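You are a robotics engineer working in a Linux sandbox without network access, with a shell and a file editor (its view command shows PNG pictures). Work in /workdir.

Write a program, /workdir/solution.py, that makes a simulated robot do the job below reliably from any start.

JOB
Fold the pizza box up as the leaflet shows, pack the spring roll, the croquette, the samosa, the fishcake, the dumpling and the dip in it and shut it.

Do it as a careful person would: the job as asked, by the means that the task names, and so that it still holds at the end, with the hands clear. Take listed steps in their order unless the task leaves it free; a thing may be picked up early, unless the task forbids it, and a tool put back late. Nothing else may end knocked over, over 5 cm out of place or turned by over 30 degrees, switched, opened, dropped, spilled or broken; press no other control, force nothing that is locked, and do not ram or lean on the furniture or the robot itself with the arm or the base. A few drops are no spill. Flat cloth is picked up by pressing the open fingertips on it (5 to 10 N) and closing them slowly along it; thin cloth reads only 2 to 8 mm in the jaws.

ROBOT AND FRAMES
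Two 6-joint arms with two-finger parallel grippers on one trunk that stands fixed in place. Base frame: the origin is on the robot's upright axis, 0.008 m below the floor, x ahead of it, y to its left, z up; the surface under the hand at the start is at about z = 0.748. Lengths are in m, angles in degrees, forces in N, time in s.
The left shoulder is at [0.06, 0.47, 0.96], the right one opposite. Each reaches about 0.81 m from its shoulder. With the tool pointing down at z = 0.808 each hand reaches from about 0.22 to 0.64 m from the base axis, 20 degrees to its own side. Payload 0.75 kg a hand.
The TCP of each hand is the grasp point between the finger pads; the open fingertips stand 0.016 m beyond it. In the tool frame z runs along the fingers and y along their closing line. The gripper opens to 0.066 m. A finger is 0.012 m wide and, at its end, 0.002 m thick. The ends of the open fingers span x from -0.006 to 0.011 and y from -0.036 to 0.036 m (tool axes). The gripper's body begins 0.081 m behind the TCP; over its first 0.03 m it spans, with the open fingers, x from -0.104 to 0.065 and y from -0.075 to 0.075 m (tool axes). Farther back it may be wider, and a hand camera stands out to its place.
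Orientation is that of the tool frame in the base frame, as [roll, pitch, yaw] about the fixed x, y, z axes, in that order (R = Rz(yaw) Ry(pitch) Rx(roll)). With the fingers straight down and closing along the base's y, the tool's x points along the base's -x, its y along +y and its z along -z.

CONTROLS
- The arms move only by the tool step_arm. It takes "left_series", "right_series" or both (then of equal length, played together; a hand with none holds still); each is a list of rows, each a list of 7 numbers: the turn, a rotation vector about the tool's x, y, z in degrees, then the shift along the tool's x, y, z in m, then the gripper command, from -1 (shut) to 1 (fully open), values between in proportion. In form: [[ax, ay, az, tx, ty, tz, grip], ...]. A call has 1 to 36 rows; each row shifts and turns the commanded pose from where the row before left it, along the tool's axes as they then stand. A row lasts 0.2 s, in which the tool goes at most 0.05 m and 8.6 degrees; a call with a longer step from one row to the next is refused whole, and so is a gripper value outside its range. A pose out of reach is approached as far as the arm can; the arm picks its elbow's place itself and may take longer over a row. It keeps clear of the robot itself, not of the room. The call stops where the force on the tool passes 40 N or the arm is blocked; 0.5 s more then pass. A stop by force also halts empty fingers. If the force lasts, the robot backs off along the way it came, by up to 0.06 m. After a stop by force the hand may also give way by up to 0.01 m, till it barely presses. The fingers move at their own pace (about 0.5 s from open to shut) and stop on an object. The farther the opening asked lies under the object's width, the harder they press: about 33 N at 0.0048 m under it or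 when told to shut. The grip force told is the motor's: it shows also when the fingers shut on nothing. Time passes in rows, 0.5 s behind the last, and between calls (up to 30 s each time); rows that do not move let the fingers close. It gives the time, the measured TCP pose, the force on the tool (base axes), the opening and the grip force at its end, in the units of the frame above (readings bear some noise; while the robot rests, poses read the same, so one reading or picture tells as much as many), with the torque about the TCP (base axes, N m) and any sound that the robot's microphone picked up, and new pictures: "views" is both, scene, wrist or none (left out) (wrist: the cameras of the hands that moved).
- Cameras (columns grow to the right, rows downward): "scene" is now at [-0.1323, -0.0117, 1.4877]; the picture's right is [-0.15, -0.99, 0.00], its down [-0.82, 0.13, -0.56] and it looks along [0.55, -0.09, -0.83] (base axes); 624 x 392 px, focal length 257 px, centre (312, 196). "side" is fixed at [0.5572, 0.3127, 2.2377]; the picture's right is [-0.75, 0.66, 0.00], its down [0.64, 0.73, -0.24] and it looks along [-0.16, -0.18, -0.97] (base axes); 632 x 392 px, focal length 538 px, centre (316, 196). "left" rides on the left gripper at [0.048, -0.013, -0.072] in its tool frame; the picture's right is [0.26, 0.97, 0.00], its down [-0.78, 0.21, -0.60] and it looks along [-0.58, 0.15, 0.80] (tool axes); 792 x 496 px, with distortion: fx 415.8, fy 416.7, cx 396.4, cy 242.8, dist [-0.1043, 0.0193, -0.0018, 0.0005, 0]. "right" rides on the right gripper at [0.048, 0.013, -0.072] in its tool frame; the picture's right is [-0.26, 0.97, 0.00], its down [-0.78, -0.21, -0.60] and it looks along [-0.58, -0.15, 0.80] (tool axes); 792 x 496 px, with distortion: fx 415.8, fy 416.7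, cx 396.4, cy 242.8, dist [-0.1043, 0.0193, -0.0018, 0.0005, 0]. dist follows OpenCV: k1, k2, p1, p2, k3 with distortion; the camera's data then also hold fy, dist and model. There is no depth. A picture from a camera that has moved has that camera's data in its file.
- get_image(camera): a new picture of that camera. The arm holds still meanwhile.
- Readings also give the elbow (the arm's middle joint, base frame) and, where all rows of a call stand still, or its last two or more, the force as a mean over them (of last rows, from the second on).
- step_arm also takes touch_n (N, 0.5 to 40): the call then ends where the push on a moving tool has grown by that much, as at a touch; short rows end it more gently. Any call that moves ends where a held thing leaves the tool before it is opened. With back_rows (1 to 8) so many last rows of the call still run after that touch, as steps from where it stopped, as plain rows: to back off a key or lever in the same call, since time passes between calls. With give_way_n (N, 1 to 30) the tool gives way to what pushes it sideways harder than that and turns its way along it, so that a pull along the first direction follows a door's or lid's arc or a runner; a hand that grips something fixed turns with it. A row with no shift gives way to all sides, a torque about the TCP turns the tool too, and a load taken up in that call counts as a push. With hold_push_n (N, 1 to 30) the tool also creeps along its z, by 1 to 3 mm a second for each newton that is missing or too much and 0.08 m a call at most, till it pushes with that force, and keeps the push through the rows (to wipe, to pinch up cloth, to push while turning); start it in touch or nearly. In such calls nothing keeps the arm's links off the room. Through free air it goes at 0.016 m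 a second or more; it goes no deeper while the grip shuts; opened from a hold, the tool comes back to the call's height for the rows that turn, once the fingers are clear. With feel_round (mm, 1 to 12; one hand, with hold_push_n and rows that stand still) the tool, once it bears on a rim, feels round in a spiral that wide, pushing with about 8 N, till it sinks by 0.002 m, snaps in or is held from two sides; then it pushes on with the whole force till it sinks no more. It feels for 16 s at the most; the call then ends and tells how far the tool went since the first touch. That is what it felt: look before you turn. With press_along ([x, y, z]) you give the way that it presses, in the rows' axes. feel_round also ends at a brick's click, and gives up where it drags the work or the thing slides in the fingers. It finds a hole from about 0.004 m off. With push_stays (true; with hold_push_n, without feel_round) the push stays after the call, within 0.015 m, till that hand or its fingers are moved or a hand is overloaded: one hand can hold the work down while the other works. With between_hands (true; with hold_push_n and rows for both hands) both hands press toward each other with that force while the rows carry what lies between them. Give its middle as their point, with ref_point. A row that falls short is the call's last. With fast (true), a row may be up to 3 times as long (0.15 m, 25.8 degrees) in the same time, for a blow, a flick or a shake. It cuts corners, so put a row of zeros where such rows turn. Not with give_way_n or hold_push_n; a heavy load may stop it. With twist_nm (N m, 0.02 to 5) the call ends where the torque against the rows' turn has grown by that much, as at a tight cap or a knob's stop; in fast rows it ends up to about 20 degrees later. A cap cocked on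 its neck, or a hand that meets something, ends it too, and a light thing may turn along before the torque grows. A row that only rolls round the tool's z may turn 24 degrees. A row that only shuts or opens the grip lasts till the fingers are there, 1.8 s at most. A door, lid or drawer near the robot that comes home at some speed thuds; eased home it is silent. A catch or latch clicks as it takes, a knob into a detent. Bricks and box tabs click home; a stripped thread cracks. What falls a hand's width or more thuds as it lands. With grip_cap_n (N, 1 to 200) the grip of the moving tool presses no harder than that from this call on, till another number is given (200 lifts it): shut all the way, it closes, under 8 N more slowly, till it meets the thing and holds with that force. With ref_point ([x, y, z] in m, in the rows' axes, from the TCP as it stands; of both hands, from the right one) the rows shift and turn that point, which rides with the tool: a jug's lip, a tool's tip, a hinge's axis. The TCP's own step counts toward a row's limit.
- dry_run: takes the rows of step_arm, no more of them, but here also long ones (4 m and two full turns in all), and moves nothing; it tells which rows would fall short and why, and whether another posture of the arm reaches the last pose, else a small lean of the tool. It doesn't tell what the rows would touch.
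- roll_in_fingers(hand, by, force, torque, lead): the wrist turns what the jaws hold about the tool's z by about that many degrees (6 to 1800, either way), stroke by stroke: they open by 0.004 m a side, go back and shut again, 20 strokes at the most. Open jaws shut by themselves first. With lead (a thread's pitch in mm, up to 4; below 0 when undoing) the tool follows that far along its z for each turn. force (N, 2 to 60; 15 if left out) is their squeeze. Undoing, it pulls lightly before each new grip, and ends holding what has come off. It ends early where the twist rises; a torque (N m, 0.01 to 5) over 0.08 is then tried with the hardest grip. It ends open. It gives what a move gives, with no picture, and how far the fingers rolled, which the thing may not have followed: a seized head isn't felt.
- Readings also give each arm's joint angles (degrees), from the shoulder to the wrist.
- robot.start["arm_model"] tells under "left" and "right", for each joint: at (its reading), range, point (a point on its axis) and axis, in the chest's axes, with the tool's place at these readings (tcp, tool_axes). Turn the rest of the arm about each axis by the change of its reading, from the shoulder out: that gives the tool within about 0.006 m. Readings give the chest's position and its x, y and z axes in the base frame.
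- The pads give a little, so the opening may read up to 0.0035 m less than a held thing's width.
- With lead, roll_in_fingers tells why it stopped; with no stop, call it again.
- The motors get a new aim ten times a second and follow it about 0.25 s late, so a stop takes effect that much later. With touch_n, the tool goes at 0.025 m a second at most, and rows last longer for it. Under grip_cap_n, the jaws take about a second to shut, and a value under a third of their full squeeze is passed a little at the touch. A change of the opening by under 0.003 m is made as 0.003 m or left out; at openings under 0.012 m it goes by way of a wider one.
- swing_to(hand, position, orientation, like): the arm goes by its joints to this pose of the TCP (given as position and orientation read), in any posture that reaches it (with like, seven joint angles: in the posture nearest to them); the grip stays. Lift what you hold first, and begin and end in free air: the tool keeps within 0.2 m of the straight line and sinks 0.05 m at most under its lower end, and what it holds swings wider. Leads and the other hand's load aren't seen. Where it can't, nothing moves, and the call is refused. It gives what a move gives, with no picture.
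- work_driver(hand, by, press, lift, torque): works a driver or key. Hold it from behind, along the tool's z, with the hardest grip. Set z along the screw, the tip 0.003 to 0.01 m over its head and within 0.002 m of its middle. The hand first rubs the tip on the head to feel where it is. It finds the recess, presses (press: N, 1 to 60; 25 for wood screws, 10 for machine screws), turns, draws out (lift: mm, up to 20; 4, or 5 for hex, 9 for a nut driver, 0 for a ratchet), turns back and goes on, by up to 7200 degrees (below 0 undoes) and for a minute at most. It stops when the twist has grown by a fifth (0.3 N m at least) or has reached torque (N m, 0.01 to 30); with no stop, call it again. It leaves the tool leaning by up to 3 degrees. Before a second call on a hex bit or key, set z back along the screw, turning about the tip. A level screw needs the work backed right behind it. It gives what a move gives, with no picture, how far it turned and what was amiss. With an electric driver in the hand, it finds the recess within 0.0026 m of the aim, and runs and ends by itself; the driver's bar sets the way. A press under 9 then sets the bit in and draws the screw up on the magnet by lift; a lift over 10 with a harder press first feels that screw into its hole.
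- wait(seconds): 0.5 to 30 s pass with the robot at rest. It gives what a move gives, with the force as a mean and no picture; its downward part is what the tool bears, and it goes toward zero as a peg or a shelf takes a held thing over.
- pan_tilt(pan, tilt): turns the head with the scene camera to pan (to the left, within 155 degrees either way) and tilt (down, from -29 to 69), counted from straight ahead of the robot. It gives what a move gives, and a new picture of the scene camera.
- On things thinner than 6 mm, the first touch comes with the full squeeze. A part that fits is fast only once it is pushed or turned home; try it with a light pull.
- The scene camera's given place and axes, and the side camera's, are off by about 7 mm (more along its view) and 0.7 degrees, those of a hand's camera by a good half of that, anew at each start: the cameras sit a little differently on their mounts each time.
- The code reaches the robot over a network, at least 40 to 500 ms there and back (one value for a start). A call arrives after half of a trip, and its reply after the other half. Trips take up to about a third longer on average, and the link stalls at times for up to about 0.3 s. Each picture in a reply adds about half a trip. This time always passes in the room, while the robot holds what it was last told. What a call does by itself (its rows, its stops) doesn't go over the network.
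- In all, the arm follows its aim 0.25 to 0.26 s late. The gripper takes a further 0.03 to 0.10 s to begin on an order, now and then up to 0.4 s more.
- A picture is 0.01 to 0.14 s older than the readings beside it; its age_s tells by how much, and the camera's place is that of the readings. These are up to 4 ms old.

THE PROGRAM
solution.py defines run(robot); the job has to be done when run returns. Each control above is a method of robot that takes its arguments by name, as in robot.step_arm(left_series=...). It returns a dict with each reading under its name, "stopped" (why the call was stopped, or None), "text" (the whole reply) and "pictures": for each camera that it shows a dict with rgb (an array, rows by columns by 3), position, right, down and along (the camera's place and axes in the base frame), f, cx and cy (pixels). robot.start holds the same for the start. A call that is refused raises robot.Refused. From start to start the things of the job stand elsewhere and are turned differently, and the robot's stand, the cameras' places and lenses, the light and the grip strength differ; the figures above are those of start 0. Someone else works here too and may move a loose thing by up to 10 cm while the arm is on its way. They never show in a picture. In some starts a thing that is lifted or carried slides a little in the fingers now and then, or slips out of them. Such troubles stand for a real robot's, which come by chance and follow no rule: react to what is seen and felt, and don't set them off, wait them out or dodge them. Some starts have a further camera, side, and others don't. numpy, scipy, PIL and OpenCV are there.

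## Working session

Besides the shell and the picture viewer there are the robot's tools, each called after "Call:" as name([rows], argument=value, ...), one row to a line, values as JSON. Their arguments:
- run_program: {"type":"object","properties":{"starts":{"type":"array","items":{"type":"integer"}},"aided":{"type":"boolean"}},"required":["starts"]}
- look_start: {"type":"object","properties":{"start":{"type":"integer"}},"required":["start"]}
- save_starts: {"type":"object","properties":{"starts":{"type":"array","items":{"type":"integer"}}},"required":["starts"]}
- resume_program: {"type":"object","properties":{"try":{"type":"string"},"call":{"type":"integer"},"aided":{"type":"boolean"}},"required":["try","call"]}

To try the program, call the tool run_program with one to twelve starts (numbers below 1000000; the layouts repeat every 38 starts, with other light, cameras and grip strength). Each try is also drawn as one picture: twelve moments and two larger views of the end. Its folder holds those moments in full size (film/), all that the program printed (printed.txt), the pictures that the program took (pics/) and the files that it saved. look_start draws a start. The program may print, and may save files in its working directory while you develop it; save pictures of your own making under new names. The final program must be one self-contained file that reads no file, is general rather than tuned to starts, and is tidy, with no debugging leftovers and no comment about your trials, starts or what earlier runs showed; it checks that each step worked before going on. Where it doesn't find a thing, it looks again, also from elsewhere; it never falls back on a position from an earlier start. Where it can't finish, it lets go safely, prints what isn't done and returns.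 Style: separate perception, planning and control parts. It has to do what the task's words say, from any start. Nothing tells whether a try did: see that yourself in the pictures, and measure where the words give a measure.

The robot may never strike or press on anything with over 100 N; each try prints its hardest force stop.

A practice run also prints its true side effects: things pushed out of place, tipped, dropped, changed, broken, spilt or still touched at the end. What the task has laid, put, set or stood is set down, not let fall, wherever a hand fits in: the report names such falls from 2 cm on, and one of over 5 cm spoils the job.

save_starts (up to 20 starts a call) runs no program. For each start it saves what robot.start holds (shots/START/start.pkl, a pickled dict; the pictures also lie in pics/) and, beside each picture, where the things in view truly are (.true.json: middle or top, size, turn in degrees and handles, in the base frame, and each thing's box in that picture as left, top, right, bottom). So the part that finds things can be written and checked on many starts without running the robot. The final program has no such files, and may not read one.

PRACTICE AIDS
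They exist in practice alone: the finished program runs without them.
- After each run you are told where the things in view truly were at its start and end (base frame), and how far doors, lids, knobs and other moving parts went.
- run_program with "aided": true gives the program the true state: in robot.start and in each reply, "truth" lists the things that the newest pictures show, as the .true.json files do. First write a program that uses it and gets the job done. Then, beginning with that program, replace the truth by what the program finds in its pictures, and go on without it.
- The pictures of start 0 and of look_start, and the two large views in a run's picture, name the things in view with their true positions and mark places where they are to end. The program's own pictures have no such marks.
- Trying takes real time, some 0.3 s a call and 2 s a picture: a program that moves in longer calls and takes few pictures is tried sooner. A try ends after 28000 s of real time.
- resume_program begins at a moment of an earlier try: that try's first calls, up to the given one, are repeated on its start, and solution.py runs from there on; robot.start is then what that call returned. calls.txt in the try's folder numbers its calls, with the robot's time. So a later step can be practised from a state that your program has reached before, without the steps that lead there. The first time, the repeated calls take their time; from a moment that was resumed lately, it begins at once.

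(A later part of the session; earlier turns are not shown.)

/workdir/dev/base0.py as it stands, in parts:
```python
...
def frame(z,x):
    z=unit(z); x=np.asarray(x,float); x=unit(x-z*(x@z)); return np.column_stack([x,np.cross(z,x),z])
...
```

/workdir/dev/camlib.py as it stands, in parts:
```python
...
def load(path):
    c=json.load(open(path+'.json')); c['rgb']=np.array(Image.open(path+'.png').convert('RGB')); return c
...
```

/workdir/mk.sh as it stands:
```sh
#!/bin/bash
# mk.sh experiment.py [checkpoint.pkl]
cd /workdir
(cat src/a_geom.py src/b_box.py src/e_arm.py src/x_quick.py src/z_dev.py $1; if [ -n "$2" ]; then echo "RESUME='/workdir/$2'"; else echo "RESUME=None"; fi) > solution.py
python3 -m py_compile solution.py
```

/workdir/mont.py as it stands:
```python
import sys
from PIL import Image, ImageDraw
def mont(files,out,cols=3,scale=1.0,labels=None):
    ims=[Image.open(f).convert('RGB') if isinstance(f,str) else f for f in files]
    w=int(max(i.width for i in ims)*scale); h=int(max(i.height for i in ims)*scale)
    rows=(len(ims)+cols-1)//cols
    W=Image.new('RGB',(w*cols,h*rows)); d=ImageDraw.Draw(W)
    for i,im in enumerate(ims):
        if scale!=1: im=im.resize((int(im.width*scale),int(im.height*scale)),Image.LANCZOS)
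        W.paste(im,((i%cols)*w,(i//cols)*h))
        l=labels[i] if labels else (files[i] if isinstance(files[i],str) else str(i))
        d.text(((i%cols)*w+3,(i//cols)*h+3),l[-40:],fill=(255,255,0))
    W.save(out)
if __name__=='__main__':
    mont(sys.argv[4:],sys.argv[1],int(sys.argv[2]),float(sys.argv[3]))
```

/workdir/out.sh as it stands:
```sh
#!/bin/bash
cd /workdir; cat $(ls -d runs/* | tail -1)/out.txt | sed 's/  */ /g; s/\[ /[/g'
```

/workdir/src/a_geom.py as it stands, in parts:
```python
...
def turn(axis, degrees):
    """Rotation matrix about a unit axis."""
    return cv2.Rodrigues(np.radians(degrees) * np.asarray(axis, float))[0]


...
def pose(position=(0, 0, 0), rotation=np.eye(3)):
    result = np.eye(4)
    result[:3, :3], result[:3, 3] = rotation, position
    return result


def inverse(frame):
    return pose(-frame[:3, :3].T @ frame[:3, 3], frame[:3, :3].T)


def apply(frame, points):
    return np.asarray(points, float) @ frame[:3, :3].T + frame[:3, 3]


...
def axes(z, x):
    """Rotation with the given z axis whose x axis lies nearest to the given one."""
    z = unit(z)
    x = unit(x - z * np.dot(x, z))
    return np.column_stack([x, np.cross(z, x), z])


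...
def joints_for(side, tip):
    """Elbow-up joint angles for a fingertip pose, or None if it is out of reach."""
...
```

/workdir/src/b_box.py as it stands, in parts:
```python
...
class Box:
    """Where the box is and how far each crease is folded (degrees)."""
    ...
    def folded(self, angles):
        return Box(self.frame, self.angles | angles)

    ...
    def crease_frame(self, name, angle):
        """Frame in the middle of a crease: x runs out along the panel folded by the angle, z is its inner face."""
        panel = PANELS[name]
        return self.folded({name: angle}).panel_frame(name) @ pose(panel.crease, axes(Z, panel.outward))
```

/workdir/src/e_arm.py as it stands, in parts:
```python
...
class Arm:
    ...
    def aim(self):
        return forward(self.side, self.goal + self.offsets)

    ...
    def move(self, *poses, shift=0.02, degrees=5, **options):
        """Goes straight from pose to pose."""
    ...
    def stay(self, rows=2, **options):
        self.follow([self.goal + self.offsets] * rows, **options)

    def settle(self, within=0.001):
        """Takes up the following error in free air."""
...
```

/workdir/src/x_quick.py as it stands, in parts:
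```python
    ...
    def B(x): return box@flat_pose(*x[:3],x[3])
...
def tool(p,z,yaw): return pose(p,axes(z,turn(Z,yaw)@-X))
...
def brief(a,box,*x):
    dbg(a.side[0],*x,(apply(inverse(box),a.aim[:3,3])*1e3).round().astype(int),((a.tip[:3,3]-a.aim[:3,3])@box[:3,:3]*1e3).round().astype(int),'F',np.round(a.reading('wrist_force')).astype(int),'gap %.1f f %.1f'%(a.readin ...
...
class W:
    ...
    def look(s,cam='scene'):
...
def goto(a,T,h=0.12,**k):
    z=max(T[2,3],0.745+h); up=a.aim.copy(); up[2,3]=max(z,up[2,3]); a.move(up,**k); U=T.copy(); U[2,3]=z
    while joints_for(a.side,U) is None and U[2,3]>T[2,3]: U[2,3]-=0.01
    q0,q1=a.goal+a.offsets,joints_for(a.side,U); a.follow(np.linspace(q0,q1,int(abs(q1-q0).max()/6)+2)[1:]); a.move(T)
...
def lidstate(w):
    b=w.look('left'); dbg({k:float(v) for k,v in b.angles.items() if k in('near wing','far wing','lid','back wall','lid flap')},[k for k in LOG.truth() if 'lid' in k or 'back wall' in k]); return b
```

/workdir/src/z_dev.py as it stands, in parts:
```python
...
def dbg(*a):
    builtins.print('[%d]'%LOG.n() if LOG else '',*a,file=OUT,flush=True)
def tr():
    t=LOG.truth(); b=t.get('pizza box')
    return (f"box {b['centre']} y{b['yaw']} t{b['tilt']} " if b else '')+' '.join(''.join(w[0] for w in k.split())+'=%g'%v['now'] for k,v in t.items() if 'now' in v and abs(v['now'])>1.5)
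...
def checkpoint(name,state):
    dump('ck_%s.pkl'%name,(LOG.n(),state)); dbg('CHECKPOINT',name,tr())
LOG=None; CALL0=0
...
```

Call:
resume_program(try="045_start8", call=818, aided=true)

```text
start 8: the program ran to its end; ended at 1250 s after 24 calls; force stops 0; side effects: pizza box roll is still touched; pizza box lid is still touched; picture: runs/046_start8/film.png
truly, at the start (base frame, m): pizza box middle [0.416, 0.12, 0.745], turned -4.0 degrees; spring roll middle [0.392, -0.221, 0.765], turned -85.0 degrees; pizza box inside top [0.416, 0.122, 0.746], turned -4.0 degrees; croquette middle [0.461, -0.26, 0.766], turned -94.0 degrees; samosa middle [0.474, -0.174, 0.763], turned -79.0 degrees; fishcake middle [0.541, -0.264, 0.762], turned -89.0 degrees; dumpling middle [0.554, -0.179, 0.766], turned -97.0 degrees; dip middle [0.625, -0.218, 0.769], turned -74.0 degrees; pizza box left front ear middle [0.28, -0.002, 0.745], turned to -0.0 degrees (shut 90.0, open 0.0); pizza box left side middle [0.289, 0.13, 0.745], turned to 0.0 degrees (shut 90.0, open 0.0); pizza box front wall middle [0.406, -0.012, 0.745], turned to -0.0 degrees (shut 90.0, open 0.0); chopping board middle [0.51, -0.219, 0.748], turned -89.0 degrees; pizza box wall top middle [0.404, -0.04, 0.745], turned to -0.0 degrees (shut 90.0, open 0.0); pizza box inner wall middle [0.402, -0.069, 0.745], turned to 0.0 degrees (shut 90.0, open 0.0); pizza box left back ear middle [0.3, 0.261, 0.745], turned to 0.0 degrees (shut 90.0, open 0.0); pizza box right front ear middle [0.533, -0.022, 0.745], turned to -0.0 degrees (shut 90.0, open 0.0)
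truly, at the end (base frame, m): pizza box middle [0.448, 0.058, 0.745], turned -25.0 degrees; spring roll middle [0.392, -0.221, 0.765], turned -85.0 degrees; pizza box inside top [0.449, 0.06, 0.746], turned -25.0 degrees; croquette middle [0.461, -0.26, 0.766], turned -94.0 degrees; samosa middle [0.474, -0.174, 0.763], turned -79.0 degrees; fishcake middle [0.541, -0.264, 0.762], turned -89.0 degrees; dumpling middle [0.554, -0.179, 0.766], turned -97.0 degrees; dip middle [0.625, -0.218, 0.769], turned -74.0 degrees; pizza box wall top middle [0.404, -0.035, 0.795], turned to 92.1 degrees (shut 90.0, open 0.0); pizza box lid middle [0.485, 0.138, 0.872], turned to 68.8 degrees (shut 90.0, open 0.0); pizza box inner wall middle [0.406, -0.032, 0.77], turned to 87.1 degrees (shut 90.0, open 0.0); pizza box front wall middle [0.403, -0.038, 0.77], turned to 89.9 degrees (shut 90.0, open 0.0); pizza box lid flap middle [0.455, 0.074, 0.951], turned to 84.4 degrees (shut 90.0, open 0.0); pizza box left lid wing middle [0.388, 0.162, 0.865], turned to 87.6 degrees (shut 90.0, open 0.0); pizza box left side middle [0.356, 0.101, 0.77], turned to 89.5 degrees (shut 90.0, open 0.0); pizza box right lid wing middle [0.565, 0.079, 0.865], turned to 89.2 degrees (shut 90.0, open 0.0)
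truly, parts that move: pizza box left front ear turns from 90 (shut) to 0 (open) degrees: -0 at the start, -0 to 91 on the way, 90.9 at the end; pizza box left side turns from 90 (shut) to 0 (open) degrees: 0 at the start, 0 to 91.5 on the way, 89.5 at the end; pizza box front wall turns from 90 (shut) to 0 (open) degrees: -0 at the start, -0 to 90.6 on the way, 89.9 at the end; pizza box wall top turns from 90 (shut) to 0 (open) degrees: -0 at the start, -0 to 92.1 on the way, 92.1 at the end; pizza box inner wall turns from 90 (shut) to 0 (open) degrees: 0 at the start, 0 to 91.8 on the way, 87.1 at the end; pizza box left back ear turns from 90 (shut) to 0 (open) degrees: 0 at the start, 0 to 93.2 on the way, 93.2 at the end; pizza box right front ear turns from 90 (shut) to 0 (open) degrees: -0 at the start, -0 to -0 on the way, -0 at the end; pizza box lid flap turns from 90 (shut) to 0 (open) degrees: 23.9 at the start, -18.9 to 140.8 on the way, 84.4 at the end
```

```bash
cd /workdir && ./out.sh; d=$(ls -d runs/* | tail -1); python3 mont.py /tmp/m.png 3 0.6 $(ls $d/c*right.jpg | tail -8) $(ls $d/c*scene.jpg | tail -1)
```

```text
[820] {'back wall': 8.4, 'lid': 37.3, 'lid flap': 84.5, 'near wing': 89.6, 'far wing': 89.3} ['lid flap', 'lid', 'left lid wing']
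[826] {'back wall': 44.8, 'lid': 71.6, 'lid flap': 84.5, 'near wing': 89.3, 'far wing': 89.0} ['lid flap', 'lid', 'right lid wing', 'left lid wing']
[826] l box [0.401, 0.12, 0.745] y-2.0 t0 lf [0 58 190] [6 10 4] F [-6 10 2] gap 40.1 f 0.1 0 lf=84.5 lfe=89.6 ls=90.5 l=71.6 iw=91.8 wt=87.4 fw=89.4 rlw=89 llw=89.3
[839] {'back wall': 49.1, 'lid': 71.1, 'lid flap': 84.4, 'near wing': 88.1, 'far wing': 89.0} ['lid', 'lid flap', 'left lid wing']
[841] l 140 box [0.437, 0.079, 0.75] y-16.0 t3 w [0 2 158] [35 41 14] F [-2 22 12] gap 39.4 f 0.1 3 wt=92.1 l=70.8 iw=87.1 fw=90.6 lf=84.4 llw=87.5 ls=89.6 rlw=89.1
[842] STOPPED stopped in row 8 (left hand): the arm was blocked (hand on something outside); the commanded pose is now the measured one
[842] EXC [('main', 614), ('move', 311), ('follow', 294)] Setback('the left arm was held up: stopped in row 8 (left hand): the arm was blocked (hand on something outside); the commanded pose is now the measured one')
```

View /tmp/m.png

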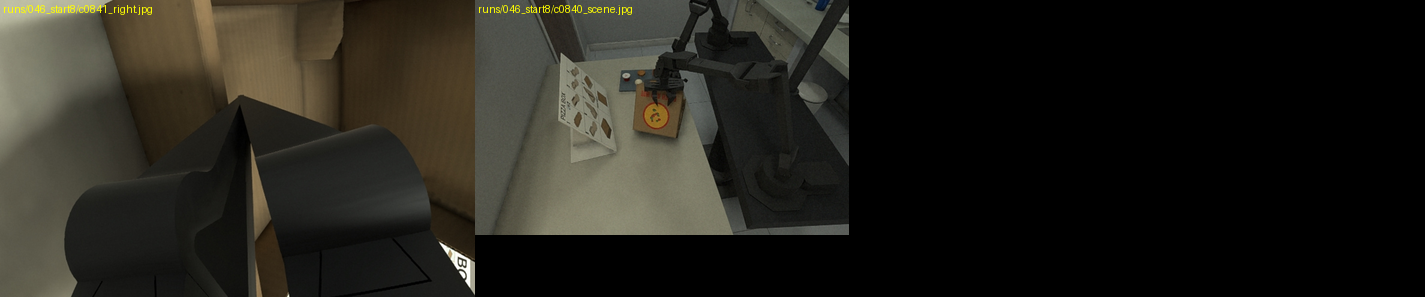

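```bash
cd /workdir && cat > dev/e34.py <<'EOF'
def main(robot,w):
    a=L=w.arms['left']; R=w.arms['right']; R.stay(2,push=0); R.stay(3,gap=0.03); R.move(R.aim@pose(-Z*0.06))
    box=lidstate(w); B=box.frame.copy()
    Q=lambda y,h:B@pose((0,y,h),turn(X,55)@axes(-Z,-X)); R.move(Q(-0.13,0.09),gap=0.06); R.move(Q(-0.12,0.04)); R.settle(); R.move(Q(-0.111,0.04))
    def P(y,z,lean): return B@pose((0,y,z),turn(X,-lean))@tool((0,-0.033,0),-Z,0)
    c=apply(inverse(B)@box.crease_frame('lid',box.angles['lid']),(0.202,0,0)); dbg(c,[joints_for('left',P(*p)) for p in((c[1]+0.05,c[2]-0.05,72),(0.11,0.042,72),(0.11,0.042,6))])
    goto(a,P(c[1]+0.05,c[2]-0.09,72),h=0.3,gap=0.066)
    for y in(0.22,0.17,0.14,0.12,0.108): a.move(P(y,0.042,72),shift=0.008); lidstate(w); brief(a,B,y,tr()[:36])
    for l in(50,35,26): a.move(P(0.107,0.042,l),degrees=3); lidstate(w); w.look('right'); brief(a,B,l,tr()[:36])
    checkpoint('ajar',w)
    R.move(Q(-0.118,0.045),Q(-0.118,0.085)); R.move(Q(-0.093,0.085),shift=0.004); w.look('right'); brief(R,B,'tuck')
    a.move(P(0.107,0.042,17),degrees=1); w.look('right'); lidstate(w); brief(a,B,17); R.move(Q(-0.13,0.085))
    a.move(P(0.107,0.042,7),degrees=1); w.look('right'); lidstate(w); brief(a,B,7)
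    R.move(Q(-0.07,0.085),Q(-0.07,0.056),shift=0.005); R.stay(3,push=-5*Z,at=(0,0,0)); lidstate(w); brief(R,B); a.move(P(0.115,0.15,0)); lidstate(w)
    for hold in (1,30,30):
        R.move(Q(-0.07,0.056),shift=0.005); R.stay(3,push=-5*Z); LOG.wait(seconds=hold); R.stay(2,push=0); R.move(Q(-0.07,0.085),shift=0.005); w.look('right'); lidstate(w)
    checkpoint('shut',w)
EOF
./mk.sh dev/e34.py runs/045_start8/ck_flap.pkl
```

```text
(no output)
```

Call:
resume_program(try="045_start8", call=818, aided=true)

```text
start 8: the program ran to its end; ended at 1362 s after 94 calls; force stops 0; side effects: pizza box lid is still touched; picture: runs/047_start8/film.png
truly, at the start (base frame, m): pizza box middle [0.416, 0.12, 0.745], turned -4.0 degrees; spring roll middle [0.392, -0.221, 0.765], turned -85.0 degrees; pizza box inside top [0.416, 0.122, 0.746], turned -4.0 degrees; croquette middle [0.461, -0.26, 0.766], turned -94.0 degrees; samosa middle [0.474, -0.174, 0.763], turned -79.0 degrees; fishcake middle [0.541, -0.264, 0.762], turned -89.0 degrees; dumpling middle [0.554, -0.179, 0.766], turned -97.0 degrees; dip middle [0.625, -0.218, 0.769], turned -74.0 degrees; pizza box left front ear middle [0.28, -0.002, 0.745], turned to -0.0 degrees (shut 90.0, open 0.0); pizza box left side middle [0.289, 0.13, 0.745], turned to 0.0 degrees (shut 90.0, open 0.0); pizza box front wall middle [0.406, -0.012, 0.745], turned to -0.0 degrees (shut 90.0, open 0.0); chopping board middle [0.51, -0.219, 0.748], turned -89.0 degrees; pizza box wall top middle [0.404, -0.04, 0.745], turned to -0.0 degrees (shut 90.0, open 0.0); pizza box inner wall middle [0.402, -0.069, 0.745], turned to 0.0 degrees (shut 90.0, open 0.0); pizza box left back ear middle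 [0.3, 0.261, 0.745], turned to 0.0 degrees (shut 90.0, open 0.0); pizza box right front ear middle [0.533, -0.022, 0.745], turned to -0.0 degrees (shut 90.0, open 0.0)
truly, at the end (base frame, m): pizza box middle [0.392, -0.014, 0.745], turned -2.0 degrees; spring roll middle [0.392, -0.221, 0.765], turned -85.0 degrees; pizza box inside top [0.392, -0.012, 0.746], turned -2.0 degrees; croquette middle [0.461, -0.26, 0.766], turned -94.0 degrees; samosa middle [0.474, -0.174, 0.763], turned -79.0 degrees; fishcake middle [0.541, -0.264, 0.762], turned -89.0 degrees; dumpling middle [0.554, -0.179, 0.766], turned -97.0 degrees; dip middle [0.625, -0.218, 0.769], turned -74.0 degrees; pizza box lid middle [0.396, 0.141, 0.875], turned to 51.7 degrees (shut 90.0, open 0.0); pizza box lid flap middle [0.396, 0.127, 0.98], turned to 84.2 degrees (shut 90.0, open 0.0); pizza box back wall middle [0.396, 0.114, 0.759], turned to 34.7 degrees (shut 90.0, open 0.0); pizza box right back ear middle [0.468, 0.085, 0.771], turned to 94.2 degrees (shut 90.0, open 0.0); pizza box left back ear middle [0.321, 0.089, 0.771], turned to 93.8 degrees (shut 90.0, open 0.0); pizza box right lid wing middle [0.494, 0.118, 0.88], turned to 86.2 degrees (shut 90.0, open 0.0); pizza box right side middle [0.494, -0.017, 0.77], turned to 89.0 degrees (shut 90.0, open 0.0); pizza box left lid wing middle [0.297, 0.124, 0.88], turned to 84.3 degrees (shut 90.0, open 0.0)
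truly, parts that move: pizza box left front ear turns from 90 (shut) to 0 (open) degrees: -0 at the start, -0 to 89.6 on the way, 89.6 at the end; pizza box left side turns from 90 (shut) to 0 (open) degrees: 0 at the start, 0 to 90.5 on the way, 89 at the end; pizza box front wall turns from 90 (shut) to 0 (open) degrees: -0 at the start, -0 to 90.4 on the way, 89.4 at the end; pizza box wall top turns from 90 (shut) to 0 (open) degrees: -0 at the start, -0 to 87.4 on the way, 87.3 at the end; pizza box inner wall turns from 90 (shut) to 0 (open) degrees: 0 at the start, 0 to 91.9 on the way, 91.9 at the end; pizza box left back ear turns from 90 (shut) to 0 (open) degrees: 0 at the start, 0 to 108.3 on the way, 93.8 at the end; pizza box right front ear turns from 90 (shut) to 0 (open) degrees: -0 at the start, -0 to -0 on the way, -0 at the end; pizza box lid flap turns from 90 (shut) to 0 (open) degrees: 84.5 at the start, 84.2 to 84.5 on the way, 84.2 at the end
```

```bash
cd /workdir && ./out.sh | sed "s/\['l.*//; s/'//g"; d=$(ls -d runs/* | tail -1); python3 mont.py /tmp/m.png 3 0.6 $(ls $d/c*right.jpg | tail -8) $(ls $d/c*scene.jpg | tail -1)
```

```text
[823] {back wall: 8.0, lid: 36.8, lid flap: 84.5, near wing: 89.5, far wing: 89.3} 
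[830] [0. 0.3008 0.1495] [array([29.8575, 33.5527, 108.3922, -55.0401, 93.1778, 57.9144]), array([-6.8827, 37.8543, 119.538 , -88.4578, 71.0867, 66.168 ]), array([-35.8766, 27.777 , 102.6043, -6.7867, 46.3618, -30.5493])]
[836] {back wall: 14.1, lid: 43.7, lid flap: 84.4, near wing: 89.5, far wing: 89.3} 
[836] l 0.22 box [0.395, 0.109, 0.745] y-1.0 t0 w [0 210 73] [5 2 3] F [2 2 -2] gap 66.0 f 0.1 0 wt=87.4 iw=91.8 fw=89.4 l=43.7 lfe=89.6 rlw=89.3 lf=84.4 llw=89.5
[839] {back wall: 28.2, lid: 52.4, lid flap: 84.4, near wing: 89.5, far wing: 89.3} 
[839] l 0.17 box [0.395, 0.109, 0.745] y-1.0 t0 w [0 160 73] [6 1 3] F [3 0 -4] gap 66.0 f 0.1 0 wt=87.4 iw=91.8 fw=89.4 l=52.4 lfe=89.6 bw=28.2 rlw=89.3 llw=89.5
[842] {back wall: 37.4, lid: 61.4, lid flap: 84.4, near wing: 89.5, far wing: 89.3} 
[842] l 0.14 box [0.395, 0.109, 0.745] y-1.0 t0 w [0 130 73] [6 0 4] F [4 2 -5] gap 66.0 f 0.1 0 wt=87.4 iw=91.8 fw=89.4 l=61.4 bw=37.4 lfe=89.6 rbe=93 lbe=93.2
[845] {back wall: 47.1, lid: 60.9, lid flap: 84.4, near wing: 89.5, far wing: 89.3} 
[845] l 0.12 box [0.396, 0.108, 0.745] y0.0 t0 wt [0 110 73] [7 2 4] F [-1 4 -1] gap 66.0 f 0.0 0 wt=87.4 iw=91.8 fw=89.5 l=60.9 bw=47.1 lfe=89.6 rbe=93 lbe=93.2
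[848] {back wall: 61.2, lid: 51.3, lid flap: 84.4, near wing: 89.5, far wing: 89.3} [back wall, lid]
[848] l 0.108 box [0.396, 0.106, 0.745] y0.0 t0 wt [0 98 73] [9 5 5] F [-3 4 0] gap 66.0 f 0.3 0 wt=87.4 iw=91.8 fw=89.5 bw=61.2 l=51.3 lfe=89.6 rbe=93 lbe=93.2
[851] {back wall: 63.4, lid: 60.5, lid flap: 84.4, near wing: 89.5, far wing: 89.3} [back wall, lid]
[853] l 50 box [0.399, 0.104, 0.745] y-1.0 t0 w [0 86 67] [13 7 10] F [-2 8 3] gap 66.0 f 0.1 0 wt=87.4 iw=91.8 fw=89.5 bw=63.6 l=60.4 rbe=96.4 lbe=94.7 rlw=88.9
[856] {back wall: 64.9, lid: 59.9, lid flap: 84.4, near wing: 89.5, far wing: 88.0} 
[858] l 35 box [0.407, 0.098, 0.745] y-2.0 t0 w [0 80 61] [23 11 22] F [-5 15 16] gap 66.0 f 0.1 0 wt=87.4 iw=91.8 fw=90.1 l=59.8 bw=65.1 rbe=103.2 lbe=102.3 rlw=87.8
[861] {back wall: 66.3, lid: 59.2, lid flap: 84.4, near wing: 89.5, far wing: 86.8} 
[863] l 26 box [0.411, 0.095, 0.745] y-3.0 t0 w [0 77 56] [28 12 31] F [-9 19 26] gap 65.8 f 0.1 0 wt=87.4 iw=91.8 fw=90.4 l=59.1 bw=66.5 rbe=109.7 lbe=108.3 rlw=86.6
[863] CHECKPOINT ajar box [0.411, 0.095, 0.745] y-3.0 t0 wt=87.4 iw=91.8 fw=90.4 l=59.1 bw=66.5 rbe=109.7 lbe=108.3 rlw=86.6
[867] r tuck [0 -93 85] [-1 0 -2] F [-5 -5 2] gap 59.8 f 0.0 0 l=49.7 bw=31.8 rlw=86.2 rs=89 rbe=94.3 lbe=93.9 ls=89 llw=84.3
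[872] {back wall: 33.7, lid: 52.0, lid flap: 84.4, near wing: 84.3, far wing: 86.2} 
[872] l 17 [0 75 52] [4 -1 2] F [-5 3 1] gap 66.0 f 0.1 0 l=52 bw=33.7 rs=89 rbe=94.3 lbe=93.9 ls=89 wt=87.3 rlw=86.2
[878] {back wall: 35.7, lid: 54.3, lid flap: 84.4, near wing: 84.3, far wing: 86.2} 
[878] l 7 [0 74 46] [3 -1 3] F [-4 4 0] gap 66.0 f 0.1 0 l=54.3 bw=35.7 wt=87.3 rs=89 fw=89.4 ls=89 rbe=94.2 lbe=93.8
[882] {back wall: 35.7, lid: 54.3, lid flap: 84.4, near wing: 84.3, far wing: 86.2} [back wall, lid, right lid wing, left lid wing]
[882] r [0 -70 56] [-3 -1 -10] F [2 1 2] gap 59.8 f 0.0 0 bw=35.7 rbe=94.2 lbe=93.8 l=54.3 rs=89 ls=89 rlw=86.2 llw=84.3
[885] {back wall: 34.7, lid: 51.7, lid flap: 84.2, near wing: 84.3, far wing: 86.2} 
[894] {back wall: 34.7, lid: 51.7, lid flap: 84.2, near wing: 84.3, far wing: 86.2} 
[903] {back wall: 34.7, lid: 51.7, lid flap: 84.2, near wing: 84.3, far wing: 86.2} 
[912] {back wall: 34.7, lid: 51.7, lid flap: 84.2, near wing: 84.3, far wing: 86.2} 
[912] CHECKPOINT shut box [0.392, -0.014, 0.745] y-2.0 t0 l=51.7 lf=84.2 bw=34.7 rbe=94.2 lbe=93.8 rlw=86.2 rs=89 llw=84.3
```

View /tmp/m.png

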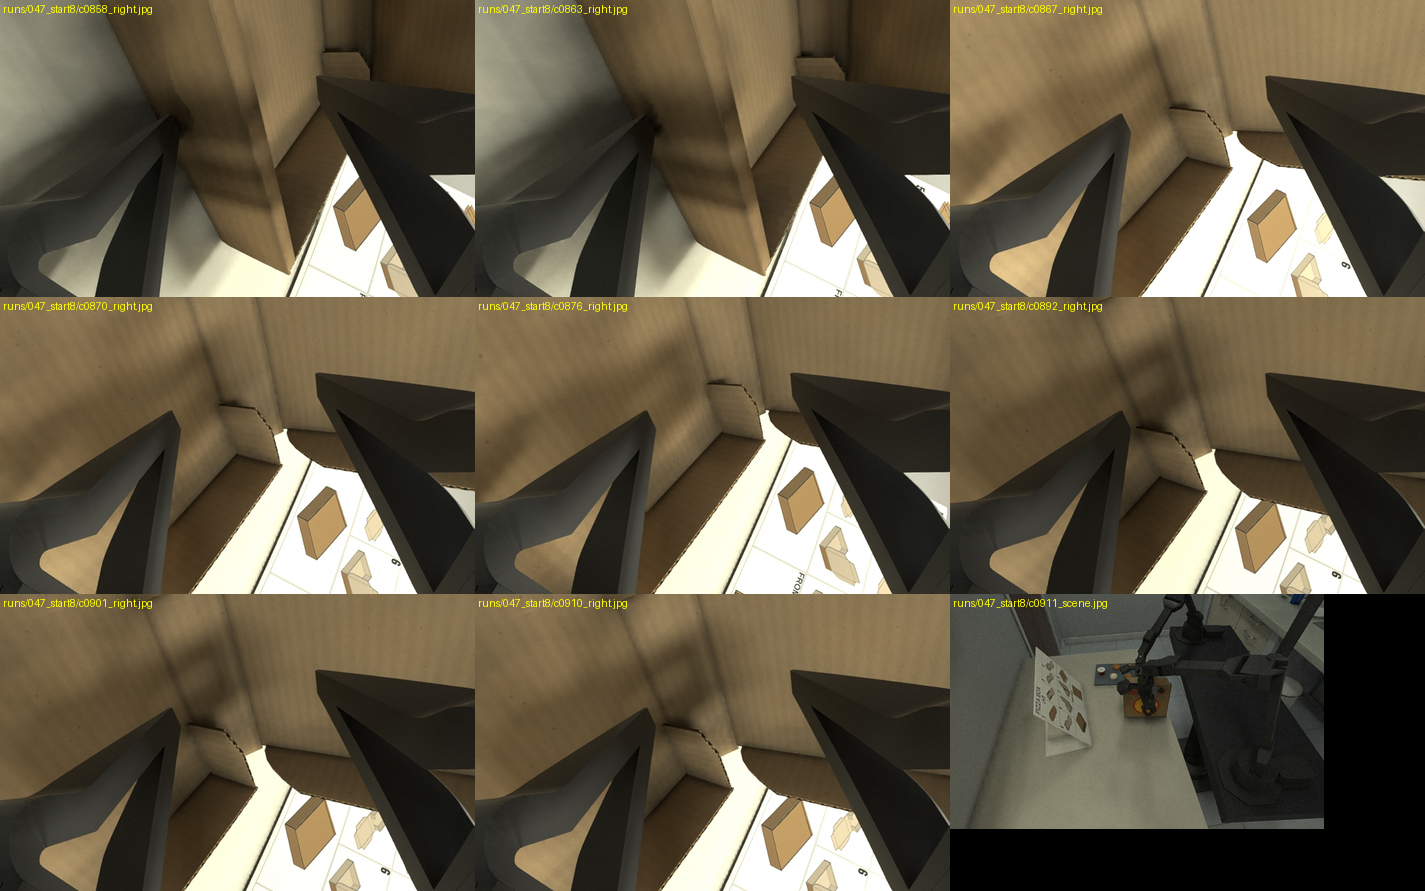

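```bash
cd /workdir && python3 - <<'EOF'
import pickle,numpy as np
L=pickle.load(open('runs/047_start8/log.pkl','rb'))
for i,(n,k,r) in enumerate(L[:32]):
    t={x['name']:x for x in r.get('truth',[])}
    print(818+i,n[:5],list(k)[0][:5],r['right_position'],r['right_wrist_force'],r['left_position'],t.get('pizza box',{}).get('centre'))
EOF
python3 mont.py /tmp/m.png 3 0.8 runs/047_start8/c0822_scene.jpg runs/047_start8/c0835_scene.jpg runs/047_start8/c0847_scene.jpg
```

```text
Traceback (most recent call last):
  File "<stdin>", line 5, in <module>
IndexError: list index out of range
```

View /tmp/m.png

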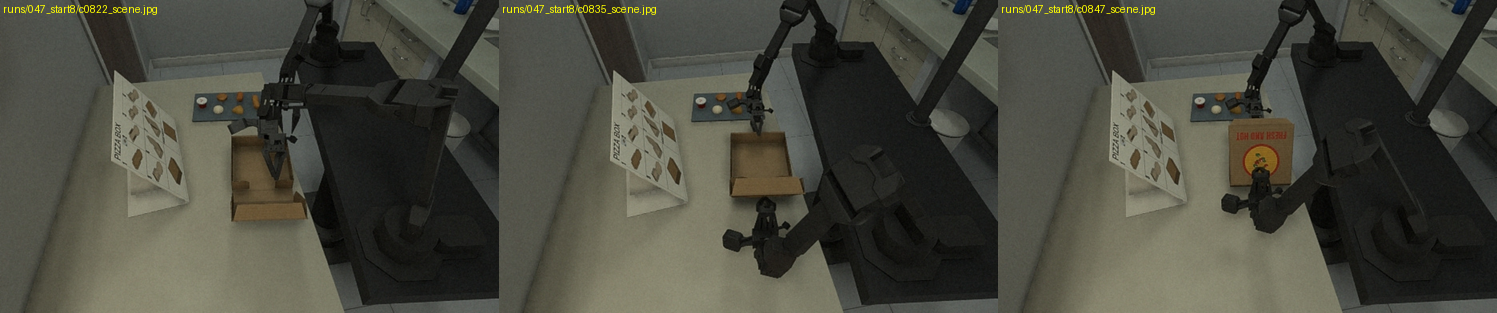

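```bash
cd /workdir && cat > dev/e34.py <<'EOF'
def main(robot,w):
    a=L=w.arms['left']; R=w.arms['right']; R.stay(2,push=0); R.stay(3,gap=0.03); R.move(R.aim@pose(-Z*0.08))
    box=lidstate(w); B=box.frame.copy()
    Q=lambda y,h:B@pose((0,y,h),turn(X,50)@axes(-Z,Y)); R.move(Q(-0.125,0.09)); R.move(Q(-0.12,0.042),gap=0.06); R.settle(); R.move(Q(-0.112,0.042)); B=w.look('right').frame.copy(); brief(R,B)
    def P(y,z,lean): return B@pose((0,y,z),turn(X,-lean))@tool((0,-0.033,0),-Z,0)
    c=apply(inverse(B)@box.crease_frame('lid',box.angles['lid']),(0.202,0,0))
    goto(a,P(c[1]+0.05,c[2]-0.09,72),h=0.3,gap=0.066); a.move(P(0.2,0.04,75)); a.settle()
    for y in(0.13,0.11): a.move(P(y,0.04,78),shift=0.008); lidstate(w); brief(a,B,y,tr()[:36])
    R.stay(2,push=B[:3,1]*5,at=(0,0,0)); a.stay(3,push=-B[:3,1]*7,at=(0,0.033,0)); B=lidstate(w).frame.copy(); brief(a,B,'push',tr()[:36])
    for l in(50,35,26):
        a.move(P(0.108,0.04,l),degrees=3); lidstate(w); w.look('right'); brief(a,B,l,tr()[:36])
        if w.box.angles['back wall']<75: return
    a.stay(2,push=-B[:3,1]*2); R.stay(2,push=0); checkpoint('ajar',w)
    R.move(Q(-0.118,0.045),Q(-0.118,0.085)); B=lidstate(w).frame.copy(); dbg(tr()); R.move(Q(-0.095,0.085),shift=0.004); w.look('right'); brief(R,B,'tuck')
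    a.move(P(0.108,0.04,17),degrees=1); w.look('right'); lidstate(w); brief(a,B,17); R.move(Q(-0.13,0.085))
    a.move(P(0.108,0.04,10),degrees=1); w.look('right'); lidstate(w); brief(a,B,10)
    R.move(Q(-0.07,0.085),Q(-0.07,0.056),shift=0.005); R.stay(3,push=-5*Z,at=(0,0,0)); lidstate(w); brief(R,B); a.move(P(0.115,0.15,0),push=0); lidstate(w)
    for hold in (1,30,30):
        R.move(Q(-0.07,0.056),shift=0.005); R.stay(3,push=-5*Z); LOG.wait(seconds=hold); R.stay(2,push=0); R.move(Q(-0.07,0.085),shift=0.005); w.look('right'); lidstate(w)
    checkpoint('shut',w)
EOF
./mk.sh dev/e34.py runs/045_start8/ck_flap.pkl
```

```text
(no output)
```

Call:
resume_program(try="045_start8", call=818, aided=true)

```text
start 8: the program ran to its end; ended at 1365 s after 100 calls; force stops 0; side effects: pizza box lid is still touched; picture: runs/048_start8/film.png
truly, at the start (base frame, m): pizza box middle [0.416, 0.12, 0.745], turned -4.0 degrees; spring roll middle [0.392, -0.221, 0.765], turned -85.0 degrees; pizza box inside top [0.416, 0.122, 0.746], turned -4.0 degrees; croquette middle [0.461, -0.26, 0.766], turned -94.0 degrees; samosa middle [0.474, -0.174, 0.763], turned -79.0 degrees; fishcake middle [0.541, -0.264, 0.762], turned -89.0 degrees; dumpling middle [0.554, -0.179, 0.766], turned -97.0 degrees; dip middle [0.625, -0.218, 0.769], turned -74.0 degrees; pizza box left front ear middle [0.28, -0.002, 0.745], turned to -0.0 degrees (shut 90.0, open 0.0); pizza box left side middle [0.289, 0.13, 0.745], turned to 0.0 degrees (shut 90.0, open 0.0); pizza box front wall middle [0.406, -0.012, 0.745], turned to -0.0 degrees (shut 90.0, open 0.0); chopping board middle [0.51, -0.219, 0.748], turned -89.0 degrees; pizza box wall top middle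 [0.404, -0.04, 0.745], turned to -0.0 degrees (shut 90.0, open 0.0); pizza box inner wall middle [0.402, -0.069, 0.745], turned to 0.0 degrees (shut 90.0, open 0.0); pizza box left back ear middle [0.3, 0.261, 0.745], turned to 0.0 degrees (shut 90.0, open 0.0); pizza box right front ear middle [0.533, -0.022, 0.745], turned to -0.0 degrees (shut 90.0, open 0.0)
truly, at the end (base frame, m): pizza box middle [0.407, 0.124, 0.745], turned -1.0 degrees; spring roll middle [0.392, -0.221, 0.765], turned -85.0 degrees; croquette middle [0.461, -0.26, 0.766], turned -94.0 degrees; samosa middle [0.474, -0.174, 0.763], turned -79.0 degrees; fishcake middle [0.541, -0.264, 0.762], turned -89.0 degrees; dumpling middle [0.554, -0.179, 0.766], turned -97.0 degrees; dip middle [0.625, -0.218, 0.769], turned -74.0 degrees; pizza box lid flap middle [0.406, 0.013, 0.829], turned to 23.5 degrees (shut 90.0, open 0.0); pizza box wall top middle [0.406, 0.02, 0.796], turned to 87.3 degrees (shut 90.0, open 0.0); pizza box front wall middle [0.406, 0.017, 0.77], turned to 89.4 degrees (shut 90.0, open 0.0); pizza box lid middle [0.407, 0.133, 0.815], turned to 82.6 degrees (shut 90.0, open 0.0); pizza box left lid wing middle [0.31, 0.128, 0.795], turned to 88.6 degrees (shut 90.0, open 0.0); pizza box right lid wing middle [0.505, 0.125, 0.795], turned to 87.8 degrees (shut 90.0, open 0.0); pizza box back wall middle [0.409, 0.232, 0.77], turned to 86.6 degrees (shut 90.0, open 0.0); pizza box left side middle [0.306, 0.125, 0.77], turned to 90.4 degrees (shut 90.0, open 0.0); pizza box right side middle [0.509, 0.122, 0.77], turned to 89.2 degrees (shut 90.0, open 0.0)
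truly, parts that move: pizza box left front ear turns from 90 (shut) to 0 (open) degrees: -0 at the start, -0 to 89.6 on the way, 89.6 at the end; pizza box left side turns from 90 (shut) to 0 (open) degrees: 0 at the start, 0 to 90.5 on the way, 90.4 at the end; pizza box front wall turns from 90 (shut) to 0 (open) degrees: -0 at the start, -0 to 90.5 on the way, 89.4 at the end; pizza box wall top turns from 90 (shut) to 0 (open) degrees: -0 at the start, -0 to 87.4 on the way, 87.3 at the end; pizza box inner wall turns from 90 (shut) to 0 (open) degrees: 0 at the start, 0 to 91.9 on the way, 91.9 at the end; pizza box left back ear turns from 90 (shut) to 0 (open) degrees: 0 at the start, 0 to 109.2 on the way, 93.9 at the end; pizza box right front ear turns from 90 (shut) to 0 (open) degrees: -0 at the start, -0 to -0 on the way, -0 at the end; pizza box lid flap turns from 90 (shut) to 0 (open) degrees: 84.5 at the start, 2.2 to 84.5 on the way, 23.5 at the end
```

```bash
cd /workdir && ./out.sh | sed "s/\['[lb].*//; s/'//g"; d=$(ls -d runs/* | tail -1); python3 mont.py /tmp/m.png 4 0.45 $(ls $d/c*right.jpg | tail -7) $(ls $d/c*scene.jpg | tail -1)
```

```text
[823] {back wall: 8.2, lid: 37.0, lid flap: 84.5, near wing: 89.5, far wing: 89.3} 
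[832] r [1 -114 42] [-2 0 0] F [-5 -5 2] gap 59.8 f 0.1 0 wt=87.4 fw=89.5 iw=91.8 lf=84.4 l=36.7 ls=90.5 llw=89.5 rs=89.1
[843] {back wall: 41.3, lid: 65.1, lid flap: 84.4, near wing: 89.5, far wing: 89.2} 
[843] l 0.13 box [0.397, 0.122, 0.75] y-1.0 t3 fw [0 123 72] [3 9 3] F [-2 7 5] gap 65.5 f 0.0 3 fw=90.5 wt=87.3 iw=91.9 l=65.1 bw=41.3 rbe=93 lbe=93.2 rlw=89.2
[846] {back wall: 47.3, lid: 70.5, lid flap: 84.4, near wing: 89.5, far wing: 89.2} 
[846] l 0.11 box [0.401, 0.114, 0.754] y-1.0 t5 f [0 103 72] [9 18 4] F [-6 14 11] gap 64.8 f 0.1 5 fw=90.5 iw=91.9 wt=87.3 bw=47.3 l=70.5 lbe=93.2 rbe=93.5 llw=89.5
[850] {back wall: 55.2, lid: 65.8, lid flap: 84.4, near wing: 89.5, far wing: 88.5} 
[850] l push box [0.402, 0.114, 0.754] y-1.0 t5 f [-8 117 72] [9 14 9] F [-7 18 16] gap 64.3 f 0.1 5 fw=90.5 iw=91.9 wt=87.3 bw=55.2 l=65.8 lbe=93.5 rbe=95.5 rlw=88.5
[853] {back wall: 91.1, lid: 77.3, lid flap: 81.7, near wing: 89.5, far wing: 88.5} 
[855] l 50 box [0.406, 0.124, 0.745] y-1.0 t0 w [0 87 65] [3 -3 17] F [-7 12 13] gap 65.3 f 0.1 0 wt=87.3 fw=90.5 lf=81.7 bw=91.2 l=77.2 rbe=108.8 lbe=108.6 rlw=87.8 llw=88.6
[858] {back wall: 91.2, lid: 77.2, lid flap: 81.7, near wing: 88.6, far wing: 87.8} 
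[860] l 35 box [0.406, 0.124, 0.745] y-1.0 t0 w [0 81 59] [3 -4 17] F [-6 11 13] gap 65.8 f 0.1 0 wt=87.3 fw=90.5 lf=81.7 bw=91.2 l=77.2 rbe=109.3 lbe=109.2 rlw=87.8 llw=88.6
[863] {back wall: 91.2, lid: 77.2, lid flap: 81.7, near wing: 88.6, far wing: 87.8} 
[865] l 26 box [0.406, 0.124, 0.745] y-1.0 t0 w [0 78 54] [4 -3 17] F [-8 12 17] gap 66.0 f 0.1 0 wt=87.3 fw=90.5 lf=81.7 bw=91.2 l=77.2 rbe=109.3 lbe=109.2 rlw=87.8 llw=88.6
[867] CHECKPOINT ajar box [0.406, 0.124, 0.745] y-1.0 t0 wt=87.3 fw=90.5 lf=81.6 bw=91.2 l=77.2 rbe=109.3 lbe=109.2 rlw=87.8 llw=88.6
[870] {back wall: 91.2, lid: 77.3, lid flap: 80.7, near wing: 88.6, far wing: 87.8} 
[870] box [0.406, 0.124, 0.745] y-1.0 t0 lf=80.7 wt=87.3 bw=91.2 l=77.3 fw=89.4 rbe=109.3 lbe=109.2 rlw=87.8 llw=88.6
[873] r tuck [0 -95 85] [7 -7 -2] F [-6 -12 4] gap 59.8 f 0.0 0 lf=80.2 wt=87.3 fw=89.4 bw=90.8 l=77.7 rbe=99.6 lbe=99.6 rlw=87.8 llw=88.6
[878] {back wall: 88.4, lid: 80.3, lid flap: 77.1, near wing: 88.6, far wing: 87.8} 
[878] l 17 [0 76 50] [0 -11 16] F [-9 5 22] gap 65.3 f 0.0 0 lf=77.1 wt=87.3 l=80.3 bw=88.4 fw=89.4 rbe=94.3 lbe=93.9 rlw=87.8 llw=88.6
[884] {back wall: 90.6, lid: 80.8, lid flap: 71.5, near wing: 88.6, far wing: 87.8} 
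[884] l 10 [0 76 46] [1 -12 16] F [-7 2 18] gap 65.3 f 0.1 0 lf=71.5 wt=87.3 l=80.8 bw=90.6 fw=89.4 rbe=94.3 lbe=93.9 rlw=87.8 llw=88.6
[888] {back wall: 88.2, lid: 90.8, lid flap: 4.6, near wing: 88.6, far wing: 87.8} 
[888] r [0 -70 56] [2 3 4] F [1 1 8] gap 59.8 f 0.0 0 wt=87.3 lf=4.6 fw=89.4 bw=88.2 l=90.8 rbe=94.3 lbe=93.9 rlw=87.8 llw=88.6
[891] {back wall: 86.7, lid: 90.8, lid flap: 3.7, near wing: 88.6, far wing: 87.8} 
[900] {back wall: 87.0, lid: 83.6, lid flap: 26.2, near wing: 88.6, far wing: 87.8} 
[909] {back wall: 86.8, lid: 82.9, lid flap: 25.0, near wing: 88.6, far wing: 87.8} 
[918] {back wall: 86.6, lid: 82.6, lid flap: 23.5, near wing: 88.6, far wing: 87.8} 
[918] CHECKPOINT shut box [0.407, 0.124, 0.745] y-1.0 t0 lf=23.5 wt=87.3 fw=89.4 l=82.6 llw=88.6 rlw=87.8 bw=86.6 ls=90.4 rs=89.2
```

View /tmp/m.png

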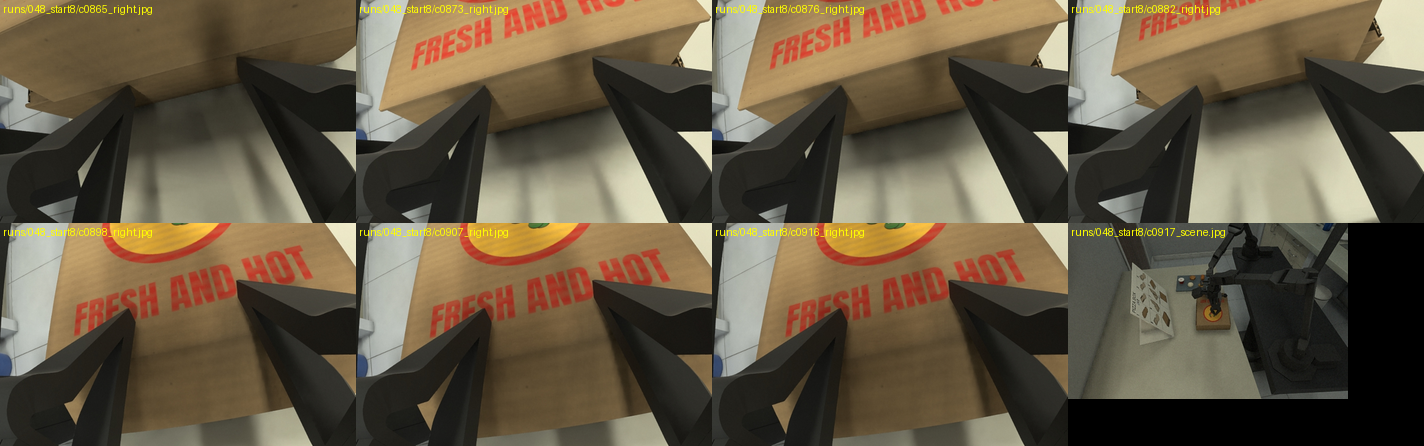

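```bash
cd /workdir && cat > dev/e34.py <<'EOF'
def main(robot,w):
    a=L=w.arms['left']; R=w.arms['right']; R.stay(2,push=0); R.stay(3,gap=0.03); R.move(R.aim@pose(-Z*0.08))
    box=lidstate(w); B=box.frame.copy()
    Q=lambda y,h:B@pose((0,y,h),turn(X,50)@axes(-Z,-X)); R.move(Q(-0.125,0.09),gap=0); R.move(Q(-0.122,0.042)); R.settle(); R.move(Q(-0.113,0.042)); B=w.look('right').frame.copy(); brief(R,B)
    def P(y,z,lean=60): return B@pose((0,y,z),turn(X,-lean)@axes(-Z,-X))
    def on(al,be,s,lean): return P(*apply(Box(np.eye(4)).folded({'back wall':al}).crease_frame('lid',be),(s,0,-0.003))[1:],lean)
    c=apply(inverse(B)@box.crease_frame('lid',box.angles['lid']),(0.202,0,0))
    goto(a,P(c[1]+0.03,0.07),h=0.3,gap=0); a.move(P(0.24,0.045)); a.settle(); a.move(P(0.17,0.045),shift=0.008); lidstate(w)
    for k in((35,45,0.03,60),(50,45,0.04,60),(70,48,0.05,55),(80,52,0.057,50),(88,57,0.07,45),(89,73,0.14,35)):
        a.move(on(*k),shift=0.005); lidstate(w); brief(a,B,k,tr()[:36])
    if w.box.angles['back wall']<75: return
    checkpoint('ajar',w); B=w.look('right').frame.copy()
    R.move(Q(-0.12,0.045),Q(-0.12,0.086)); R.settle(); R.move(Q(-0.089,0.086),shift=0.004); w.look('right'); brief(R,B,'tuck')
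    for be,y,z in((76,-0.090,0.076),(79,-0.091,0.066),(82,-0.093,0.058)):
        a.move(on(89,be,0.14,35),shift=0.003); R.move(Q(y,z),shift=0.004); w.look('right'); lidstate(w)
    a.move(on(89,84,0.14,35),shift=0.003); R.move(Q(-0.13,0.075)); w.look('right'); lidstate(w)
    for hold in (1,30,30):
        a.move(on(90,90,0.15,35),shift=0.004); a.stay(3,push=-5*Z,at=(0,0,0)); LOG.wait(seconds=hold); lidstate(w); brief(a,B); a.stay(2,push=0); a.move(P(-0.045,0.13,35),shift=0.01); w.look('right'); lidstate(w)
    LOG.wait(seconds=30); lidstate(w); checkpoint('shut',w)
EOF
./mk.sh dev/e34.py runs/045_start8/ck_flap.pkl
```

```text
(no output)
```

Call:
resume_program(try="045_start8", call=818, aided=true)

```text
start 8: the program ran to its end; ended at 1248 s after 23 calls; force stops 1, the hardest at 44 N; side effects: pizza box is still touched; pizza box front is still touched; pizza box flap is still touched; picture: runs/049_start8/film.png
truly, at the start (base frame, m): pizza box middle [0.416, 0.12, 0.745], turned -4.0 degrees; spring roll middle [0.392, -0.221, 0.765], turned -85.0 degrees; pizza box inside top [0.416, 0.122, 0.746], turned -4.0 degrees; croquette middle [0.461, -0.26, 0.766], turned -94.0 degrees; samosa middle [0.474, -0.174, 0.763], turned -79.0 degrees; fishcake middle [0.541, -0.264, 0.762], turned -89.0 degrees; dumpling middle [0.554, -0.179, 0.766], turned -97.0 degrees; dip middle [0.625, -0.218, 0.769], turned -74.0 degrees; pizza box left front ear middle [0.28, -0.002, 0.745], turned to -0.0 degrees (shut 90.0, open 0.0); pizza box left side middle [0.289, 0.13, 0.745], turned to 0.0 degrees (shut 90.0, open 0.0); pizza box front wall middle [0.406, -0.012, 0.745], turned to -0.0 degrees (shut 90.0, open 0.0); chopping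 board middle [0.51, -0.219, 0.748], turned -89.0 degrees; pizza box wall top middle [0.404, -0.04, 0.745], turned to -0.0 degrees (shut 90.0, open 0.0); pizza box inner wall middle [0.402, -0.069, 0.745], turned to 0.0 degrees (shut 90.0, open 0.0); pizza box left back ear middle [0.3, 0.261, 0.745], turned to 0.0 degrees (shut 90.0, open 0.0); pizza box right front ear middle [0.533, -0.022, 0.745], turned to -0.0 degrees (shut 90.0, open 0.0)
truly, at the end (base frame, m): pizza box middle [0.403, 0.103, 0.766], turned 1.0 degrees; spring roll middle [0.392, -0.221, 0.765], turned -85.0 degrees; pizza box inside top [0.403, 0.105, 0.767], turned 1.0 degrees; croquette middle [0.461, -0.26, 0.766], turned -94.0 degrees; samosa middle [0.474, -0.174, 0.763], turned -79.0 degrees; fishcake middle [0.541, -0.264, 0.762], turned -89.0 degrees; dumpling middle [0.554, -0.179, 0.766], turned -97.0 degrees; dip middle [0.625, -0.218, 0.769], turned -74.0 degrees; pizza box front wall middle [0.404, 0.003, 0.813], turned to 89.4 degrees (shut 90.0, open 0.0); pizza box lid middle [0.4, 0.319, 0.827], turned to 52.5 degrees (shut 90.0, open 0.0); pizza box inner wall middle [0.404, 0.011, 0.812], turned to 91.8 degrees (shut 90.0, open 0.0); pizza box wall top middle [0.404, 0.012, 0.837], turned to 87.4 degrees (shut 90.0, open 0.0); pizza box right lid wing middle [0.497, 0.306, 0.842], turned to 89.3 degrees (shut 90.0, open 0.0); pizza box lid flap middle [0.399, 0.364, 0.922], turned to 85.5 degrees (shut 90.0, open 0.0); pizza box left lid wing middle [0.303, 0.304, 0.842], turned to 89.5 degrees (shut 90.0, open 0.0); pizza box back wall middle [0.401, 0.233, 0.745], turned to 12.4 degrees (shut 90.0, open 0.0)
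truly, parts that move: pizza box left front ear turns from 90 (shut) to 0 (open) degrees: -0 at the start, -0 to 89.6 on the way, 89.6 at the end; pizza box left side turns from 90 (shut) to 0 (open) degrees: 0 at the start, 0 to 90.5 on the way, 90.5 at the end; pizza box front wall turns from 90 (shut) to 0 (open) degrees: -0 at the start, -0 to 89.5 on the way, 89.4 at the end; pizza box wall top turns from 90 (shut) to 0 (open) degrees: -0 at the start, -0 to 87.4 on the way, 87.4 at the end; pizza box inner wall turns from 90 (shut) to 0 (open) degrees: 0 at the start, 0 to 91.8 on the way, 91.8 at the end; pizza box left back ear turns from 90 (shut) to 0 (open) degrees: 0 at the start, 0 to 93.2 on the way, 93.2 at the end; pizza box right front ear turns from 90 (shut) to 0 (open) degrees: -0 at the start, -0 to -0 on the way, -0 at the end; pizza box lid flap turns from 90 (shut) to 0 (open) degrees: 84.5 at the start, 84.5 to 88.2 on the way, 85.5 at the end
```

```bash
cd /workdir && ./out.sh | sed "s/\['[lb].*//; s/'//g"; d=$(ls -d runs/* | tail -1); python3 mont.py /tmp/m.png 4 0.45 $(ls $d/c*right.jpg | tail -7) $(ls $d/c*scene.jpg | tail -1)
```

```text
[823] {back wall: 8.0, lid: 36.8, lid flap: 84.5, near wing: 89.5, far wing: 89.3} 
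[832] r [0 -113 42] [-3 2 1] F [-5 -4 2] gap 0.0 f 25.4 0 wt=87.4 fw=89.4 iw=91.8 lf=84.5 l=36.7 ls=90.5 rs=89.1 llw=89.5
[841] STOPPED stopped in row 8 (left hand): the force on the tool passed its limit at 44 N (the readings are from after the stop); the commanded pose is now the measured one
[841] EXC [(main, 610), (move, 311), (follow, 294)] Setback(the left arm was held up: stopped in row 8 (left hand): the force on the tool passed its limit at 44 N (the readings are from after the stop); the commanded pose is now the measured one)
```

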